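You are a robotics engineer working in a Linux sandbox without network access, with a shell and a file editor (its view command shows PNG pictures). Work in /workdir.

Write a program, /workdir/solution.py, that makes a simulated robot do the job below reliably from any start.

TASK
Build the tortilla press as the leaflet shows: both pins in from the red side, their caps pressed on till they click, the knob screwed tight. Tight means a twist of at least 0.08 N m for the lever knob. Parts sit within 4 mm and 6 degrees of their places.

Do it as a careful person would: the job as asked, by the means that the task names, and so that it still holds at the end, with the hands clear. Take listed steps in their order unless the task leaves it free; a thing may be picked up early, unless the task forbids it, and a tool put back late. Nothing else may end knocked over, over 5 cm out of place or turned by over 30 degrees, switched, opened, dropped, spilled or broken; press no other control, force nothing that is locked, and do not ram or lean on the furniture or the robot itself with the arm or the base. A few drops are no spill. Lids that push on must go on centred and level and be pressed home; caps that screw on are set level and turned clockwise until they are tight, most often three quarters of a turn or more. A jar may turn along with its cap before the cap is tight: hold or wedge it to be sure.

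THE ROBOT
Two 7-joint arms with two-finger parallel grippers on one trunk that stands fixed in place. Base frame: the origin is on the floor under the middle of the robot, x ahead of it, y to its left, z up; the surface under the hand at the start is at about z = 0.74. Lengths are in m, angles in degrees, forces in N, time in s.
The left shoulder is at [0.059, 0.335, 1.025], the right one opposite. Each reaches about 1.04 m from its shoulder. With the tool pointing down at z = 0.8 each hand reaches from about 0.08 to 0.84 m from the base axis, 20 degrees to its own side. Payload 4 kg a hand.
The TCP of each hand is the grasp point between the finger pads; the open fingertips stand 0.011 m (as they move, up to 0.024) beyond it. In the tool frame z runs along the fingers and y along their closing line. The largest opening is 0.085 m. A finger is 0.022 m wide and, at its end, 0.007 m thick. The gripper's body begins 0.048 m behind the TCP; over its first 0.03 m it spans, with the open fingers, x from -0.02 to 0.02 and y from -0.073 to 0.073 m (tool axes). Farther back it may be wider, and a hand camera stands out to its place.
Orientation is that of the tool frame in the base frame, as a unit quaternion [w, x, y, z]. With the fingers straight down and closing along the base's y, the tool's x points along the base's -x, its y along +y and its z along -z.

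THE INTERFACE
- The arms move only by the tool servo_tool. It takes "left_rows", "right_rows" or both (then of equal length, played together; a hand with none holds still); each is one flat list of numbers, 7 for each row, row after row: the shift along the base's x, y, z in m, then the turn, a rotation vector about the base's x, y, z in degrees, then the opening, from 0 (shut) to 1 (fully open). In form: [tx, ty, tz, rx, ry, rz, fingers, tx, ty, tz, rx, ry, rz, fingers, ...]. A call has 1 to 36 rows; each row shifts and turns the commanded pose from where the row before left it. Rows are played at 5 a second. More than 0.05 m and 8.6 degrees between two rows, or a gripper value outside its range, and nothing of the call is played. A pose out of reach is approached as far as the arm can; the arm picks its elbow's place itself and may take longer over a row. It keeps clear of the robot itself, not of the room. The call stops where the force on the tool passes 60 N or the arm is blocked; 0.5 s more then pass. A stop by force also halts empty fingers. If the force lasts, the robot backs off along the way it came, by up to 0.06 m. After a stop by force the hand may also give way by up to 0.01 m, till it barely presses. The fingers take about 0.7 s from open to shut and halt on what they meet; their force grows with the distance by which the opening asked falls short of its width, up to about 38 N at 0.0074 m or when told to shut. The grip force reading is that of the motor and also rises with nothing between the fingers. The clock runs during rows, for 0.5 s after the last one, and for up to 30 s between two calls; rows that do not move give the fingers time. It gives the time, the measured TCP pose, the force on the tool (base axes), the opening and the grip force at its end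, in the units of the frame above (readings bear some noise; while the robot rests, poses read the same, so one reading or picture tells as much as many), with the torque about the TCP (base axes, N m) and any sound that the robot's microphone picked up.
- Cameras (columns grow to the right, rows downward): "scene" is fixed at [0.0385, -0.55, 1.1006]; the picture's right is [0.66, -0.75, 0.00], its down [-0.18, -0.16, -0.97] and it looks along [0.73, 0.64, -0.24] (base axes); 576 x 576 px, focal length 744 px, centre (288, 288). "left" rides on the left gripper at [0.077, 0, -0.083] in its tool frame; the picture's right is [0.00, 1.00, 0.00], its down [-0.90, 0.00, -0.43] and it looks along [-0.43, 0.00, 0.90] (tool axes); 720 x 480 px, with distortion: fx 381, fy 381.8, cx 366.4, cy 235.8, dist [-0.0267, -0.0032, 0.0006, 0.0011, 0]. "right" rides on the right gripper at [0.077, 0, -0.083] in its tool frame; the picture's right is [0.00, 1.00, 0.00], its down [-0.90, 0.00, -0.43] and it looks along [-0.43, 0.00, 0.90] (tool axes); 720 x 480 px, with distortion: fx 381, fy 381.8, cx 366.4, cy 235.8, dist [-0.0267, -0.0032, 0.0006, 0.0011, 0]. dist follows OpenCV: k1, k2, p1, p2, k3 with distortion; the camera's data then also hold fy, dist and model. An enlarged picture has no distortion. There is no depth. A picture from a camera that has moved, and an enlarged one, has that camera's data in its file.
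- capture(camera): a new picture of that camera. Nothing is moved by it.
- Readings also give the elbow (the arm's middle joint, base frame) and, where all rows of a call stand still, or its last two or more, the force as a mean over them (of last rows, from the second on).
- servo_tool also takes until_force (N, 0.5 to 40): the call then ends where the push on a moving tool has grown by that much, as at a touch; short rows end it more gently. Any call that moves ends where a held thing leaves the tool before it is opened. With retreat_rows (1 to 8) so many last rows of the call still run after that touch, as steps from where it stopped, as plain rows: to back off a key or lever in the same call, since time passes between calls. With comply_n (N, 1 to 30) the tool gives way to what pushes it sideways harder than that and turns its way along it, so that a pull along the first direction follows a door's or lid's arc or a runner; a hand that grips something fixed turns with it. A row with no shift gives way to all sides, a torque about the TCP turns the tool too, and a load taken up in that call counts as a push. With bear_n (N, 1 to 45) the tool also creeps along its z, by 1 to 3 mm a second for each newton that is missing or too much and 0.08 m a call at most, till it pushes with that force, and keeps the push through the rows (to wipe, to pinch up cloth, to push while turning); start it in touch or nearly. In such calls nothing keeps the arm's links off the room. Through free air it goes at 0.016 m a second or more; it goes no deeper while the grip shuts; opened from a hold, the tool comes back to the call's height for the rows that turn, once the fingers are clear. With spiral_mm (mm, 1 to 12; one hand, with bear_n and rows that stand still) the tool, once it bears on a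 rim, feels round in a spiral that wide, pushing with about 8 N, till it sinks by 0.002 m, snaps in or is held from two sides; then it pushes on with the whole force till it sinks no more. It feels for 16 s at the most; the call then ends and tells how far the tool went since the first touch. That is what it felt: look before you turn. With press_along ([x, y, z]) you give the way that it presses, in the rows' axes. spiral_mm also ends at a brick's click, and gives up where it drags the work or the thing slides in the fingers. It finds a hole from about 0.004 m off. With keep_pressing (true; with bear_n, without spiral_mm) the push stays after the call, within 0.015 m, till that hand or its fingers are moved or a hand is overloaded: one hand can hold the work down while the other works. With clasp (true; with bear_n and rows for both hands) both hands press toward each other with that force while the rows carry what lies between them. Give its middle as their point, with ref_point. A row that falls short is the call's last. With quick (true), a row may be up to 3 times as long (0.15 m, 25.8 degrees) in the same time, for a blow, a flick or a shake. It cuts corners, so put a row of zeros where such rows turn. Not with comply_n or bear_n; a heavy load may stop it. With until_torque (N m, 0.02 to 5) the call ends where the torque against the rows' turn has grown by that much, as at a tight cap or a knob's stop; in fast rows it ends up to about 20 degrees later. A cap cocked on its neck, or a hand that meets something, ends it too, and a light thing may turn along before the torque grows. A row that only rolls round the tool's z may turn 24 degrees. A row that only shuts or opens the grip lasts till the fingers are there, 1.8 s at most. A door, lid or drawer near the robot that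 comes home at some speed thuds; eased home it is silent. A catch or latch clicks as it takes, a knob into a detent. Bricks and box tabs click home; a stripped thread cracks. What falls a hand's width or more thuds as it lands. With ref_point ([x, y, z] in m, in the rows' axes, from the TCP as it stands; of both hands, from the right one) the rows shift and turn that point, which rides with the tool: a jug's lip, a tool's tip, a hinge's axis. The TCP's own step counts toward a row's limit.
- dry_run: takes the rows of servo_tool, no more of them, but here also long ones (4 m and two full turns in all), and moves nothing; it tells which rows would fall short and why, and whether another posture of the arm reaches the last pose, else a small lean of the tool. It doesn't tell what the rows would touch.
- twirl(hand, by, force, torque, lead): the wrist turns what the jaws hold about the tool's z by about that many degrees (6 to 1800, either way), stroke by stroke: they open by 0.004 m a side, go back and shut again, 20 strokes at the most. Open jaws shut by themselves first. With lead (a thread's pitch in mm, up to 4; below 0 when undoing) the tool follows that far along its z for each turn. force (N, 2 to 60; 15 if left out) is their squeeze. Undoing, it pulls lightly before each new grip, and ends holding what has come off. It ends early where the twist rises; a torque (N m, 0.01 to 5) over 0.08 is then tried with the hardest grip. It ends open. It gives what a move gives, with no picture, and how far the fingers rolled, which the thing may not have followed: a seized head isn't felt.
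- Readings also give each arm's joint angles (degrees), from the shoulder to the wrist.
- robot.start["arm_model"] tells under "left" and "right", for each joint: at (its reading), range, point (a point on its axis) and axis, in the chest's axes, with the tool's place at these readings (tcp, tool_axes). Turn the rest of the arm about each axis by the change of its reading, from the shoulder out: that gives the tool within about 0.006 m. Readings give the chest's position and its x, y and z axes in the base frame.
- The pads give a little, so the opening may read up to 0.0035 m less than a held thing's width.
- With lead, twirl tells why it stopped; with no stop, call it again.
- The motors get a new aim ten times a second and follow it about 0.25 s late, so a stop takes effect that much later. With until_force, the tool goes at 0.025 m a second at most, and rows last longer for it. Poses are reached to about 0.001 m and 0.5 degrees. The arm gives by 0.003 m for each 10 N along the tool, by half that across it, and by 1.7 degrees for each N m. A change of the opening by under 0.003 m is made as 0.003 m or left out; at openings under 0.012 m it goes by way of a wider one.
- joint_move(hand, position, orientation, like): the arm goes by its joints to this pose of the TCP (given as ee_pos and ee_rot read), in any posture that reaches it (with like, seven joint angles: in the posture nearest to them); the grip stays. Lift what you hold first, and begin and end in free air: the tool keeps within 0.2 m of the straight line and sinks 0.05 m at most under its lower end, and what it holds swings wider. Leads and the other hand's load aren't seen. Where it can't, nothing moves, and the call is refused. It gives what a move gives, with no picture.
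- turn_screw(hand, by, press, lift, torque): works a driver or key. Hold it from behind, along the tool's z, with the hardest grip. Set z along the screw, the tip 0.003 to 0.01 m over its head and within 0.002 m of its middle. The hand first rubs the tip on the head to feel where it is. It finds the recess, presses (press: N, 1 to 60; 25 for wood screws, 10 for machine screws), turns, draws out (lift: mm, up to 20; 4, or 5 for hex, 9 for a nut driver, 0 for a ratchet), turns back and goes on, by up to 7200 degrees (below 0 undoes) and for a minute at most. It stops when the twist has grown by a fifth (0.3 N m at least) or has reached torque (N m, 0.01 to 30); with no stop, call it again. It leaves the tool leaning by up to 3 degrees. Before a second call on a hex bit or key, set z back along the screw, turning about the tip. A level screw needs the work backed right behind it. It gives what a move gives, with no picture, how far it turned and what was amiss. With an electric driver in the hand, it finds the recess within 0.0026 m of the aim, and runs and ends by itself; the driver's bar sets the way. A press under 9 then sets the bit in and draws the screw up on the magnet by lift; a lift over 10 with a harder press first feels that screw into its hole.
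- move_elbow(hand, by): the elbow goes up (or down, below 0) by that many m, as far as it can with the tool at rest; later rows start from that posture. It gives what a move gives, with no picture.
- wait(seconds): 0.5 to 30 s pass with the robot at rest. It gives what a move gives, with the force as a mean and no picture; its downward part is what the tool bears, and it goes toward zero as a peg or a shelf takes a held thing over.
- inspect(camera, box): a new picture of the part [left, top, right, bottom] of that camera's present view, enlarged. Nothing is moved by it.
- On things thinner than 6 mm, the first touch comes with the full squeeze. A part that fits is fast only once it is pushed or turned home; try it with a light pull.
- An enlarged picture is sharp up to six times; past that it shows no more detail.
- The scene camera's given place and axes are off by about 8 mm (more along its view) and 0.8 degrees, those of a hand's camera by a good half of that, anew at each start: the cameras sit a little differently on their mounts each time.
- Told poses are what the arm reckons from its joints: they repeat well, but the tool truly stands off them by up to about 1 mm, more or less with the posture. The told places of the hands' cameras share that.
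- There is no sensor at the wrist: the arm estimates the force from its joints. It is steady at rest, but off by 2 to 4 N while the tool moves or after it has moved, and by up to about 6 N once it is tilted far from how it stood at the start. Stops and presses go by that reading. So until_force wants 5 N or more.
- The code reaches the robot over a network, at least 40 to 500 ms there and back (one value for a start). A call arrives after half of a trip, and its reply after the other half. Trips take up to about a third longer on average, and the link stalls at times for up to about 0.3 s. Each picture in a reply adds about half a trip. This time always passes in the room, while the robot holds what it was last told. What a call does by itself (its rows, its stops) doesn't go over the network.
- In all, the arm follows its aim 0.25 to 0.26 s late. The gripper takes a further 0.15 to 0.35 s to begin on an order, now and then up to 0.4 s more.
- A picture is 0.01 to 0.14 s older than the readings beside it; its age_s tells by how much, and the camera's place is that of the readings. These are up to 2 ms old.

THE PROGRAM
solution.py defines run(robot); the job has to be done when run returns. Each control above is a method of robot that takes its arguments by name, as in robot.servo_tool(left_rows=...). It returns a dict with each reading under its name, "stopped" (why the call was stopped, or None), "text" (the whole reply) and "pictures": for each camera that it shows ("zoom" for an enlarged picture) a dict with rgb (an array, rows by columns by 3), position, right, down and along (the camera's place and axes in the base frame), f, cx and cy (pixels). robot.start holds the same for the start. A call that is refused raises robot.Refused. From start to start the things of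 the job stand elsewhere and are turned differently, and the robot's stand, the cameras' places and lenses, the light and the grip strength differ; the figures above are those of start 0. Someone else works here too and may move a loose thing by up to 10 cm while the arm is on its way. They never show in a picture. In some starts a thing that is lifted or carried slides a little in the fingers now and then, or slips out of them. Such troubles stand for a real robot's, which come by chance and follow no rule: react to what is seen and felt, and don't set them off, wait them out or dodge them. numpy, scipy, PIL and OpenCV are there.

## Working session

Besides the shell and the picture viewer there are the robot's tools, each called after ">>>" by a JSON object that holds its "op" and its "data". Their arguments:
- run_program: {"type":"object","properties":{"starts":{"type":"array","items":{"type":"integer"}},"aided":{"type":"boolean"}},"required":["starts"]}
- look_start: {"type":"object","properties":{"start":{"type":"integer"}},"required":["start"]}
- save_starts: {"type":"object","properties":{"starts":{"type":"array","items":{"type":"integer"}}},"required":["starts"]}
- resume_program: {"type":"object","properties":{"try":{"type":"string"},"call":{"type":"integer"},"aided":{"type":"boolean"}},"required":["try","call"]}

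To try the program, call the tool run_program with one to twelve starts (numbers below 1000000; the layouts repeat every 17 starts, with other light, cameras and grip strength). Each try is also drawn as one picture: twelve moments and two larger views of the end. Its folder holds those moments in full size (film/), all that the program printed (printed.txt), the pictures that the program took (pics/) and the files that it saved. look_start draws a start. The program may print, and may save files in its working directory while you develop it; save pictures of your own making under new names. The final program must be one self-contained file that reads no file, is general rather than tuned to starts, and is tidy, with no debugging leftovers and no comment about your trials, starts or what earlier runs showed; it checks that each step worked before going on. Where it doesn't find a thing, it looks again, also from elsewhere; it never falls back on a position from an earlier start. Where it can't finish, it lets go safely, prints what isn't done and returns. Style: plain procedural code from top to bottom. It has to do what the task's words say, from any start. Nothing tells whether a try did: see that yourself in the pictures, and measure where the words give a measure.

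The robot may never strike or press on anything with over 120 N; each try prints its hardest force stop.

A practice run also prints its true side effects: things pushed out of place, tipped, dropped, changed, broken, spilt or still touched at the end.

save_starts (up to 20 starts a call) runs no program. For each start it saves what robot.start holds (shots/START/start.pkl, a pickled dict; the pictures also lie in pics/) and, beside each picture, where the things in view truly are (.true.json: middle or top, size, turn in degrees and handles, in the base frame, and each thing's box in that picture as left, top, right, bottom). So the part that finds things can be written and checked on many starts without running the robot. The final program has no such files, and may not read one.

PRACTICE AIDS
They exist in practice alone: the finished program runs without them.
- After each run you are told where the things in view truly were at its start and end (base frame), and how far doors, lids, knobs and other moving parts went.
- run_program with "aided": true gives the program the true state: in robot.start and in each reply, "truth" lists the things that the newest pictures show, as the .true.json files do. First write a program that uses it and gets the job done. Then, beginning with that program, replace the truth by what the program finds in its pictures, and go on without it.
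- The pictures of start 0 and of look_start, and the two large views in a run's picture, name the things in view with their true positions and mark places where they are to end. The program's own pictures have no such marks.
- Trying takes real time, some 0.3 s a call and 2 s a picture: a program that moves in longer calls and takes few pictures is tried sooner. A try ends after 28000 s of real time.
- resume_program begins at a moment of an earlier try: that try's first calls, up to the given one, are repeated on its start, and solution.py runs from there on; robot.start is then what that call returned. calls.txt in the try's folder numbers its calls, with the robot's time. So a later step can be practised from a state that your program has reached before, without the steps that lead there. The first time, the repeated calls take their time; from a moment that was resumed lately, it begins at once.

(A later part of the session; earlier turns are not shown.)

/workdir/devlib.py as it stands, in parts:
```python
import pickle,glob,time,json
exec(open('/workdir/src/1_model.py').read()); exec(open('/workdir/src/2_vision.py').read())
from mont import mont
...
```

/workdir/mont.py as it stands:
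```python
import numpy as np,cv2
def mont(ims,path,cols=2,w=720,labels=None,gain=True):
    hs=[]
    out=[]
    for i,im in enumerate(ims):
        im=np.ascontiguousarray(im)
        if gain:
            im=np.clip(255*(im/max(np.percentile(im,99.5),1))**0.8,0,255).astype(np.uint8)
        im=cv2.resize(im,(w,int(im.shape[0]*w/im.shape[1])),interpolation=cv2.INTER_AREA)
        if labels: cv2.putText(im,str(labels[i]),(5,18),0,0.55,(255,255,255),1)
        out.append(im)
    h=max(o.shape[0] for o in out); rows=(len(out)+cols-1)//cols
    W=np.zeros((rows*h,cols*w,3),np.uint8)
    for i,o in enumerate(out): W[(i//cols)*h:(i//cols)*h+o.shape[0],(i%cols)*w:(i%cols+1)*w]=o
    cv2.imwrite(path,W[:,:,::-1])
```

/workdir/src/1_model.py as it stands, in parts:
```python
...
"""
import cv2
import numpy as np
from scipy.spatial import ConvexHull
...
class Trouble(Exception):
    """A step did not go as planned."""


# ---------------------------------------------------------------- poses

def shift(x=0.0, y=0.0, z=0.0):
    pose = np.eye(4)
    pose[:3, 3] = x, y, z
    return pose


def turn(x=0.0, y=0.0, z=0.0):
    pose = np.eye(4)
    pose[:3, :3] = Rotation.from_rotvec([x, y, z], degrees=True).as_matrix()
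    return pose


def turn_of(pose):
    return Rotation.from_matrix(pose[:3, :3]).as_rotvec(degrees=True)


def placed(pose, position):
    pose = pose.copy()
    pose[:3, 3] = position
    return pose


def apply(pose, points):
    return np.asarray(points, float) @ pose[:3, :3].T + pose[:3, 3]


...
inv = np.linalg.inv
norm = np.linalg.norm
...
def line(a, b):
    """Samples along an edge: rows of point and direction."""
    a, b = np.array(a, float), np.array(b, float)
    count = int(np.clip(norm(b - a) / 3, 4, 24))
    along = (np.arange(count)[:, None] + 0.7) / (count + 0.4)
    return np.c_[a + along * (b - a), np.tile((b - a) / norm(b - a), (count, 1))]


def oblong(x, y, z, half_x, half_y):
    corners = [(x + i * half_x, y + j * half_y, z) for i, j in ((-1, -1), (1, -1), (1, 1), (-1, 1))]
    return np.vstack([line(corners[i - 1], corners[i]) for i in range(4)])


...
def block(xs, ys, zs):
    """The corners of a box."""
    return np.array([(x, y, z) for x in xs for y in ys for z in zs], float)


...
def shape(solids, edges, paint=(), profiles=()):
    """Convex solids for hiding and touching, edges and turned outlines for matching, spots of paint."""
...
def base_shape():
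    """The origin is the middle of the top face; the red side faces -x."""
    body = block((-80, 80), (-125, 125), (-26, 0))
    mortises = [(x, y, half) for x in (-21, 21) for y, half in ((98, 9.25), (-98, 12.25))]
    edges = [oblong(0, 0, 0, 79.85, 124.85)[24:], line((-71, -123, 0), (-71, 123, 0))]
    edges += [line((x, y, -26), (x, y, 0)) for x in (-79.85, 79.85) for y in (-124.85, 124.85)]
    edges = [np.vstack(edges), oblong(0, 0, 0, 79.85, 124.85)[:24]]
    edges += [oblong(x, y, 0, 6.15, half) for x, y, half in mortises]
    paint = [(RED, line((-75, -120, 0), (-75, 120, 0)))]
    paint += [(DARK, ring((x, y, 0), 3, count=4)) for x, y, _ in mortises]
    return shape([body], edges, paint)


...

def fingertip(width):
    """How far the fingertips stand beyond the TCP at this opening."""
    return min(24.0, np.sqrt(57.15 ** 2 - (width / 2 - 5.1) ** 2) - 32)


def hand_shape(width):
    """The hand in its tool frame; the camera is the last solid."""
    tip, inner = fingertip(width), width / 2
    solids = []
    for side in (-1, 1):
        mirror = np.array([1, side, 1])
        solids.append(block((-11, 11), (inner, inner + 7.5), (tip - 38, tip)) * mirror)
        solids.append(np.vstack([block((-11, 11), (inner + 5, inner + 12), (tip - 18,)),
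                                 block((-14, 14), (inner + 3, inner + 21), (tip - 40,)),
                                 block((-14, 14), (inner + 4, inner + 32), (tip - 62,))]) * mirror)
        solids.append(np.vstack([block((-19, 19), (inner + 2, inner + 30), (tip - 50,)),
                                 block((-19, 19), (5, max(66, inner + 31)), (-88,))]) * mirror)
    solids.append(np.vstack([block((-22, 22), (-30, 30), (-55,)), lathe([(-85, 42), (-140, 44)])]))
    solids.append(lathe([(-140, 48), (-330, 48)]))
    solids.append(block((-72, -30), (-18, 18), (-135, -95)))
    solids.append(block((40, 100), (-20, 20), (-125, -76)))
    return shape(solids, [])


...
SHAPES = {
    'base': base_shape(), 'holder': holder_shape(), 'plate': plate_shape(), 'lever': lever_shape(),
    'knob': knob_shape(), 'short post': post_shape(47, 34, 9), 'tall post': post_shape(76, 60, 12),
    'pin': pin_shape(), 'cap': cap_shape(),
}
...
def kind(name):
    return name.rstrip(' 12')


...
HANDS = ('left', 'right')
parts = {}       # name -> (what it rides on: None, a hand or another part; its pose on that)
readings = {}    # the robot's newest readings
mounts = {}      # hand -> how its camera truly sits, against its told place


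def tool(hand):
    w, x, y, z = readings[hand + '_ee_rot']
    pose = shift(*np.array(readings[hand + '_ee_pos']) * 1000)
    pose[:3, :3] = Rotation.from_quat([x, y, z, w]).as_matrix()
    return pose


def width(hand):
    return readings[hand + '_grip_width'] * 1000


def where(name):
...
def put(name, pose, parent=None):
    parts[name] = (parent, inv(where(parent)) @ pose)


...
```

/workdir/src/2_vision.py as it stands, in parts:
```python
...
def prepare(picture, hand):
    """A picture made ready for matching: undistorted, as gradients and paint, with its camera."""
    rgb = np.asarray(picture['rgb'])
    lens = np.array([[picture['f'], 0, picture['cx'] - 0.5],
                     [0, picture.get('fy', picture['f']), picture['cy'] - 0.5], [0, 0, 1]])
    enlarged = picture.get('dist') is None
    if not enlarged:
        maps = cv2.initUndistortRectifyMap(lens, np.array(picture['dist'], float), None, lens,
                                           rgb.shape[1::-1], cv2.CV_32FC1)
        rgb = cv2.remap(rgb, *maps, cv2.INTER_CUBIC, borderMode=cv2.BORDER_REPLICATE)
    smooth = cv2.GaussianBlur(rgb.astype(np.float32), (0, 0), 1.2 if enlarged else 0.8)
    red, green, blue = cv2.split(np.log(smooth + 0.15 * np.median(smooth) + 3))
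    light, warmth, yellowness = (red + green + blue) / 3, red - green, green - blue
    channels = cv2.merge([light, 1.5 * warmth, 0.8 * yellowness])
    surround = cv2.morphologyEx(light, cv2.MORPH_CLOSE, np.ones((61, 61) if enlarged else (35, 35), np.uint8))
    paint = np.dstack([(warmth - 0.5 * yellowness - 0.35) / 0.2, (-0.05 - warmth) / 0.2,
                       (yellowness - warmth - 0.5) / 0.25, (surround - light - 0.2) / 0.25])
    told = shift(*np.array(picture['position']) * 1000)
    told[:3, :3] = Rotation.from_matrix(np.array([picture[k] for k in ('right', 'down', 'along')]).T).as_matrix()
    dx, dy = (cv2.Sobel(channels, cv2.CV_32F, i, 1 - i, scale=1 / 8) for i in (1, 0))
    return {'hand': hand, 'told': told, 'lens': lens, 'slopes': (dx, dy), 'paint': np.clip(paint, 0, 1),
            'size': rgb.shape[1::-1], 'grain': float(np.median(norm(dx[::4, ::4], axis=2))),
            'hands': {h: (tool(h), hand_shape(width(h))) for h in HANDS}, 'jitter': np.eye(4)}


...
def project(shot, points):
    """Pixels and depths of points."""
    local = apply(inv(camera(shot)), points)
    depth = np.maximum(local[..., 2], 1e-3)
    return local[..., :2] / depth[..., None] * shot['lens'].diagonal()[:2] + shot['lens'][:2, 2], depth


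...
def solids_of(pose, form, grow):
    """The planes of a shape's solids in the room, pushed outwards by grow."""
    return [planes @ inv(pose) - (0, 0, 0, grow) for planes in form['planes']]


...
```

```bash
cd /workdir && df -h . | tail -1; ls runs/010_start1/pics | head; head -c 900 runs/010_start1/calls.txt; python -c "
import pickle
L=pickle.load(open('runs/004_start1/views.pkl','rb'))
for l in L[:40]: print(l[0],l[1],l[2],l[4]['rgb'].shape,round(l[4]['f'],1),round(l[4]['cx'],1),round(l[4]['cy'],1))
s=pickle.load(open('shots/0/start.pkl','rb'))
print(s.keys()); import pprint; pprint.pprint(s['arm_model']['right'],width=200)
print({k:v for k,v in s['pictures']['left'].items() if k!='rgb'})
"
```

```text
/dev/vda        252G  1.7G   80G   3% /
151_scene.json
151_scene.png
160_left.json
160_left.png
164_left.json
164_left.png
171_left.json
171_left.png
173_right.json
173_right.png
1 3.4 s servo_tool
2 6.5 s servo_tool
3 10.1 s servo_tool
4 13.3 s servo_tool
5 16.2 s servo_tool
6 16.8 s capture
7 18.9 s servo_tool
8 20.4 s servo_tool
9 20.9 s capture
10 22.9 s servo_tool
11 24.3 s servo_tool
12 27.6 s servo_tool
13 30.1 s servo_tool
14 30.6 s capture
15 35.3 s servo_tool
16 35.8 s capture
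17 38.8 s servo_tool
18 40.9 s servo_tool
19 42.2 s servo_tool
20 46.6 s servo_tool
21 49.3 s servo_tool
22 49.7 s capture
23 51.9 s servo_tool
24 54.2 s servo_tool
25 54.7 s capture
26 57.5 s servo_tool
27 58.8 s servo_tool
28 62.1 s servo_tool
29 63.9 s servo_tool
30 64.4 s capture
31 69.7 s servo_tool
32 70.2 s capture
33 73.3 s servo_tool
34 75.3 s servo_tool
35 77.4 s servo_tool
36 82.4 s servo_tool
37 86.2 s servo_tool
38 86.7 s capture
39 89.7 s servo_tool
40 91.6 s servo_tool
41 92.1 s capture
42 94.8 s servo_tool
43 97.0 s servo_tool
44 99.0 s servo_tool
45 100.8 s servo_posts right None (480, 720, 3) 381.0 366.4 235.8
posts right [326, 85, 536, 225] (482, 720, 3) 1295.9 138.1 517.9
posts right [178, 91, 418, 251] (482, 720, 3) 1130.1 566.3 435.5
posts2 right None (480, 720, 3) 381.0 366.4 235.8
posts2 right [341, 28, 551, 168] (482, 720, 3) 1285.4 87.7 710.6
pins right None (480, 720, 3) 381.0 366.4 235.8
pins right [282, 98, 642, 338] (482, 720, 3) 750.6 167.4 277.2
pins right [217, 122, 352, 212] (482, 720, 3) 2013.2 796.1 606.2
pins2 right None (480, 720, 3) 381.0 366.4 235.8
pins2 right [357, 139, 597, 299] (482, 720, 3) 1131.3 27.9 291.7
pins2 right [202, 136, 337, 226] (482, 720, 3) 2010.6 875.2 531.9
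mortR right None (480, 720, 3) 381.0 366.4 235.8
mortR right [261, 188, 471, 328] (482, 720, 3) 1301.7 361.7 165.0
mortR2 right None (480, 720, 3) 381.0 366.4 235.8
mortR2 right [262, 145, 472, 285] (482, 720, 3) 1301.2 358.3 312.4
pinside right None (480, 720, 3) 381.0 366.4 235.8
pinside right [129, 103, 489, 343] (482, 720, 3) 751.7 476.7 267.0
mortL left None (480, 720, 3) 381.0 366.4 235.8
mortL left [261, 147, 471, 287] (482, 720, 3) 1301.7 361.7 305.6
plate left None (480, 720, 3) 381.0 366.4 235.8
plate left [135, 26, 615, 346] (482, 720, 3) 559.0 347.6 316.5
plate2 left None (480, 720, 3) 381.0 366.4 235.8
plate2 left [384, 147, 594, 287] (482, 720, 3) 1292.2 -59.8 305.7
plate2 left [167, 146, 377, 286] (482, 720, 3) 1291.7 683.9 309.1
lever left None (480, 720, 3) 381.0 366.4 235.8
lever left [507, 127, 687, 247] (482, 720, 3) 1468.9 -543.4 433.9
lever left [66, 127, 246, 247] (482, 720, 3) 1465.6 1184.6 433.7
lever2 left None (480, 720, 3) 381.0 366.4 235.8
lever2 left [498, 99, 618, 179] (482, 720, 3) 2222.9 -769.9 811.9
lever2 left [132, 97, 252, 177] (482, 720, 3) 2216.7 1388.2 822.7
dict_keys(['stopped', 'text', 'clock', 'left_ee_pos', 'left_ee_rot', 'left_contact_force', 'left_ft_torque', 'left_grip_width', 'left_grip_force', 'left_joint angles', 'left_elbow', 'right_ee_pos', 'right_ee_rot', 'right_contact_force', 'right_ft_torque', 'right_grip_width', 'right_grip_force', 'right_joint angles', 'right_elbow', 'chest position', 'chest axes', 'pictures', 'arm_model'])
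{'at': [-33.28, 32.56, -71.99, 85.86, 30.98, 83.92, 140.81],
 'axis': [[0.0, 0.0, 1.0], [0.5487, 0.836, 0.0], [-0.4499, 0.2953, -0.8429], [-0.5004, 0.6984, 0.5118], [-0.7703, -0.629, 0.1052], [-0.6325, 0.7746, -0.0002], [-0.0006, -0.0003, 1.0]],
 'point': [[0.06, -0.33, -0.1284], [0.0571, -0.3345, 0.0], [0.1482, -0.4019, 0.1773], [0.2397, -0.4596, 0.3579], [0.397, -0.3241, 0.3392], [0.4785, -0.2573, 0.3281], [0.4785, -0.2571, 0.1606]],
 'range': [[-175.0, 175.0], [-126.0, 126.0], [-175.0, 175.0], [2.0, 145.0], [-175.0, 175.0], [-117.0, 117.0], [-175.0, 175.0]],
 'slides': [False, False, False, False, False, False, False],
 'tcp': [0.4786, -0.2571, 0.0186],
 'tool_axes': [[-1.0, -0.0007, -0.0006], [-0.0007, 1.0, 0.0003], [0.0006, 0.0003, -1.0]]}
{'position': array([0.4078, 0.2447, 1.1527]), 'right': array([7.e-04, 1.e+00, 1.e-03]), 'down': array([ 0.9028, -0.0011,  0.4299]), 'along': array([ 4.299e-01,  7.000e-04, -9.028e-01]), 'f': 381.0, 'cx': 366.4, 'cy': 235.8, 'fy': 381.8, 'dist': array([-0.0267, -0.0032,  0.0006,  0.0011,  0.    ]), 'model': 'radial', 'age_s': 0.05}
```

```bash
cd /workdir && python - <<'E'
import re
s=open('src/1_model.py').read()
s=s.replace('''    edges = [oblong(0, 0, 0, 79.85, 124.85)[24:], line((-71, -123, 0), (-71, 123, 0))]
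    edges += [line((x, y, -26), (x, y, 0)) for x in (-79.85, 79.85) for y in (-124.85, 124.85)]
    edges = [np.vstack(edges), oblong(0, 0, 0, 79.85, 124.85)[:24]]
''','''    edges = [oblong(0, 0, 0, 79.85, 124.85), line((-71, -123, 0), (-71, 123, 0))]
    edges += [line((x, y, -26), (x, y, 0)) for x in (-79.85, 79.85) for y in (-124.85, 124.85)]
''')
s=s.replace("block((-72, -30), (-18, 18), (-135, -95))","block((-72, -30), (-18, 18), (-130, -80))")
s=s.replace('''def fingertip(width):''','''def board_shape():
    """The board under the kit, with the leaflet behind it; the origin lies under the base's middle."""
    board = block((-162, 100), (-360, 360), (-40, 0))
    table = block((-400, 400), (-700, 700), (-60, -8))
    leaflet = np.vstack([block((125, 260), (-260, 260), (-8,)), block((200, 260), (-260, 260), (260,))])
    return shape([board, table, leaflet], [])


def fingertip(width):''')
s=s.replace("'base': base_shape(), 'holder'","'board': board_shape(), 'base': base_shape(), 'holder'")
open('src/1_model.py','w').write(s)
E
python - <<'E'
import sys; sys.path.insert(0,'/workdir')
import pickle
from mont import *
L=pickle.load(open('/workdir/runs/004_start1/views.pkl','rb'))
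print([(i,l[0]) for i,l in enumerate(L)][28:])
s=pickle.load(open('/workdir/shots/3/start.pkl','rb'))
E
```

```text
[(28, 'lever2'), (29, 'lever2')]
```

```bash
cd /workdir && cat > src/3_motion.py <<'E'


# ---------------------------------------------------------------- moving

def aim(tilt, azimuth=0.0, roll=0.0):
    """The tool with its camera on the upper side, tilted from straight down towards the azimuth."""
    return turn(z=azimuth) @ turn(x=roll) @ turn(y=-tilt) @ turn(x=180)


def raised(pose, by):
    return shift(z=by) @ pose


def other_hand(hand):
    return HANDS[1 - HANDS.index(hand)]


def load(hand):
    """The part that this hand holds, or None."""
    return next((name for name in parts if parts[name][0] == hand), None)


def force(hand):
    return np.array(readings[hand + '_contact_force'], float)


def heed(reply):
    """Take in a reply's readings, and notice a part that has left the fingers."""
    readings.update({key: value for key, value in reply.items() if key != 'pictures'})
    for hand in HANDS:
        name = load(hand)
        if name and openings[hand] == 0 and width(hand) < 6:
            put(name, where(name))
            raise Dropped(f'the {name} slipped out of the {hand} hand')
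    return reply


def play(robot, steps, rest=0, **options):
    """Play each hand's steps (shift and turn), then so many rows at rest; the last call's reply."""
    count = max(len(rows) for rows in steps.values()) + rest
    for first in range(0, count, 36):
        for hand, rows in steps.items():
            rows = (list(rows) + [np.zeros(6)] * count)[first:min(first + 36, count)]
            options[hand + '_rows'] = [float(value) for row in rows
                                       for value in (*row[:3] / 1000, *row[3:], openings[hand] / 85)]
        reply = heed(robot.servo_tool(**options))
        if reply['stopped']:
            break
    return reply


def difference(start, goal):
    return np.r_[goal[:3, 3] - start[:3, 3], turn_of(goal @ inv(start))]


def steps_along(hand, route, stride=40.0):
    """Steps from where the hand is through these poses, with a halt at each corner."""
    steps = []
    for start, goal in zip([tool(hand)] + route, route):
        leg = difference(start, goal)
        count = int(np.ceil(max(norm(leg[:3]) / stride, norm(leg[3:]) / 8)))
        if count:
            steps += [leg / count] * count + [np.zeros(6)]
    return steps[:-1] or [np.zeros(6)]


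def go(robot, hand, goal, stride=40.0, rest=0, **options):
    return play(robot, {hand: steps_along(hand, [goal], stride)}, rest, **options)


def miss(hand, goal):
    """How far the hand is from a pose, with a degree counting as a millimetre."""
    return norm(difference(tool(hand), goal))


def go_exactly(robot, hand, goal, stride=15.0):
    for _ in range(3):
        if miss(hand, goal) > 0.45:
            go(robot, hand, goal, stride, rest=1)


def open_to(robot, hand, opening):
    openings[hand] = min(opening, 85)
    play(robot, {hand: [np.zeros(6)]})


def in_reach(hand, pose, limit=715):
    return norm(apply(pose, (0, 0, -310)) - SHOULDERS[hand]) < limit


def bodies(members):
    """Shapes at poses, as one table of planes and one of corners, with where each solid starts in them."""
    planes = [solid for pose, form in members for solid in solids_of(pose, form, 0)]
    corners = [apply(pose, solid) for pose, form in members for solid in form['corners']]
    return [(np.vstack(group), np.cumsum([0] + [len(solid) for solid in group[:-1]])) for group in (planes, corners)]


def gap(one, other):
    """The least distance between two sets of bodies, or a little less; below zero where they overlap."""
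    tables = []
    for ((planes, plane_starts), _), (_, (corners, corner_starts)) in ((one, other), (other, one)):
        heights = np.minimum.reduceat(planes[:, :3] @ corners.T + planes[:, 3:], corner_starts, axis=1)
        tables.append(np.maximum.reduceat(heights, plane_starts, axis=0))
    return np.maximum(tables[0], tables[1].T).min()


def hand_bodies(hand, pose, opening=None):
    """The hand at a pose, with what it holds."""
    name = load(hand)
    held = [(pose @ parts[name][1], SHAPES[kind(name)])] if name else []
    return bodies([(pose, hand_shape(round(width(hand) if opening is None else opening)))] + held)


def standing(without=()):
    """The bodies of all that stands on the table."""
    return bodies([(where(name), SHAPES[kind(name)]) for name in parts
                   if parts[name][0] not in HANDS and name not in without])


def between(start, goal):
    leg = difference(start, goal)
    shares = np.linspace(0, 1, int(max(norm(leg[:3]) / 12, norm(leg[3:]) / 4)) + 2)
    return [placed(turn(*leg[3:] * share) @ start, start[:3, 3] + leg[:3] * share) for share in shares]


def travel(robot, hand, goal):
    """Go to a pose over whatever stands between; the other hand makes way where it must."""
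    start, other, things = tool(hand), other_hand(hand), standing()
    for height in np.arange(max(start[2, 3], goal[2, 3]), 1200, 10):
        route = [raised(start, height - start[2, 3]), raised(goal, height - goal[2, 3]), goal]
        if all(gap(hand_bodies(hand, pose), things) > 14 for pose in between(*route[:2])):
            break
    neighbour = hand_bodies(other, tool(other))
    crowded = any(gap(hand_bodies(hand, pose), neighbour) < 15 for pose in between(*route[:2]) + [goal])
    if crowded and not load(other) and goal is not PARKED[hand]:
        park(robot, other)
    reply = play(robot, {hand: steps_along(hand, route, 30 if load(hand) else 45)}, rest=1)
    if reply['stopped']:
        raise Trouble(f'the {hand} hand was stopped on its way: {reply["stopped"]}')


def park(robot, hand):
    if miss(hand, PARKED[hand]) > 20:
        travel(robot, hand, PARKED[hand])


def arrive(robot, hand, goal):
    """Travel to a pose that has to be reached."""
    travel(robot, hand, goal)
    if miss(hand, goal) > 4 and not load(other_hand(hand)):
        park(robot, other_hand(hand))
        travel(robot, hand, goal)
    if miss(hand, goal) > 4:
        raise Trouble(f'the {hand} hand cannot reach its place')


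SIDES = {'left': 1, 'right': -1}
SHOULDERS = {hand: np.array([60, 335 * side, 1025]) for hand, side in SIDES.items()}
PARKED = {hand: shift(420, 500 * side, 1000) @ aim(30) for hand, side in SIDES.items()}


# ---------------------------------------------------------------- looking

def outlook(hand, pose):
    """The camera of a hand whose tool stands at this pose, in the form of a picture's."""
    return {**cameras[hand], 'told': pose @ cameras[hand]['told']}


def look(robot, hand, points=None):
    """A new picture by this hand's camera, enlarged round the points where that gains something."""
    if points is not None:
        view = outlook(hand, tool(hand))
        size = np.array(view['size'])
        pixels = np.clip(project(view, points)[0], 0, size)
        share = max(0.2, ((np.ptp(pixels, axis=0) + 16) / size).max())
        if share < 0.8:
            corner = np.clip((pixels.min(axis=0) + pixels.max(axis=0) - size * share) / 2, 0, size * (1 - share))
            box = [int(value) for value in (*corner, *(corner + size * share))]
            return prepare(heed(robot.inspect(camera=hand, box=box))['pictures']['zoom'], hand)
    return prepare(heed(robot.capture(camera=hand))['pictures'][hand], hand)


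def facing(hand, point, tilt, azimuth, distance):
    """The tool pose from which the camera has a point just above the middle of its picture."""
    pose = aim(tilt, azimuth)
    return placed(pose, point - apply(pose, apply(cameras[hand]['told'], (0, -0.12 * distance, distance))))


def viewpoints(hand, point, azimuths, keep_clear=()):
    """Free tool poses on the hand's own side from which its camera sees a point, the best first."""
    other, things = other_hand(hand), standing()
    neighbours = [hand_bodies(other, pose, max(width(other), 50)) for pose in (tool(other), *keep_clear)]
    for azimuth in azimuths:
        for distance, tilt in ((250, 74), (290, 74), (330, 74), (290, 60), (350, 60)):
            pose = facing(hand, point, tilt, -SIDES[hand] * azimuth, distance)
            body = hand_bodies(hand, pose, 85)
            if in_reach(hand, pose) and gap(body, things) > 15 and all(gap(body, near) > 25 for near in neighbours):
                yield pose
                break
E
python - <<'E'
s=open('/workdir/src/1_model.py').read()
s=s.replace('''    """A step did not go as planned."""
''','''    """A step did not go as planned."""


class Dropped(Trouble):
    """A held part has left the fingers."""
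''')
s=s.replace('''mounts = {}      # hand -> how its camera truly sits, against its told place
''','''openings = {}    # hand -> the opening last asked of it
cameras = {}     # hand -> its camera's lens and told place on the tool
mounts = {}      # hand -> how its camera truly sits, against that told place
''')
s=s.replace("import cv2\n","from functools import lru_cache\n\nimport cv2\n")
s=s.replace("def hand_shape(width):","@lru_cache(maxsize=None)\ndef hand_shape(width):")
open('/workdir/src/1_model.py','w').write(s)
s=open('/workdir/src/2_vision.py').read()
s=s.replace("hand_shape(width(h))","hand_shape(round(width(h)))")
open('/workdir/src/2_vision.py','w').write(s)
E
cat > dev.py <<'E'


# ======== development wrapper
import pickle as _pk, time as _tm
class Rec:
    def __init__(s, robot):
        s.r = robot; s.start = robot.start; s.Refused = robot.Refused; s.f = open('log.pkl', 'wb'); s.n = 0
        s.dump('start', {}, robot.start)
    def dump(s, m, kw, rep):
        r = dict(rep); r['pictures'] = {k: {**p, 'rgb': cv2.imencode('.jpg', p['rgb'], [1, 97, cv2.IMWRITE_JPEG_SAMPLING_FACTOR, cv2.IMWRITE_JPEG_SAMPLING_FACTOR_444])[1]} for k, p in rep.get('pictures', {}).items()}
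        _pk.dump((m, kw, r, dict(parts), dict(mounts), dict(openings)), s.f); s.f.flush()
    def __getattr__(s, m):
        def call(**kw):
            rep = getattr(s.r, m)(**kw); s.n += 1; s.dump(m, kw, rep)
            ex = [l for l in rep['text'].split('\n') if not l.startswith(('left_', 'right_', 'clock', 'chest'))]
            if m in ('servo_tool', 'twirl', 'joint_move'):
                hs = [h for h in HANDS if h + '_rows' in kw or kw.get('hand') == h]
                print(f'  [{s.n}] {rep["clock"]:.0f}s', *[f'{h[0]} {np.round(np.array(rep[h+"_ee_pos"])*1000,1).tolist()} F{rep[h+"_contact_force"]} w{rep[h+"_grip_width"]*1000:.1f}' for h in hs], *[e[:150] for e in ex])
            else: print(f'  [{s.n}] {m} {kw.get("camera","")}')
            return rep
        return call
def pp(T): return np.round(T[:3,3],1).tolist()+np.round(turn_of(T),1).tolist()
_run = run
def run(robot):
    _run(Rec(robot))
E
cat > build.sh <<'E'
cd /workdir; cat src/[0-9]_*.py > solution.py; for f in "$@"; do cat $f >> solution.py; done; python -m py_compile solution.py
E
cat > t_survey.py <<'E'


def begin(robot):
    heed(robot.start)
    for hand in HANDS:
        openings[hand], mounts[hand] = 85, np.eye(4)
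        shot = prepare(robot.start['pictures'][hand], hand)
        cameras[hand] = {'hand': hand, 'lens': shot['lens'], 'size': shot['size'], 'jitter': np.eye(4), 'told': inv(tool(hand)) @ shot['told']}
    play(robot, {hand: steps_along(hand, [shift(480, 300 * side, 1030) @ aim(0, -80 * side), facing(hand, (700, 190 * side + 30, 748), 25, 0, 340)]) for hand, side in SIDES.items()}, rest=1)

def run(robot):
    begin(robot)
    for hand in HANDS: look(robot, hand)
    put('base', shift(712,50,774)); put('board', shift(712,50,748))
    for hand in HANDS:
        park(robot, other_hand(hand))
        for tilt, az, d in ((70, 0, 300), (45, 90, 300), (74, 70, 300)):
            arrive(robot, hand, facing(hand, where('base')[:3,3], tilt, -SIDES[hand]*az, d)); look(robot, hand)
E
sh build.sh t_survey.py dev.py
```

```text
(no output)
```

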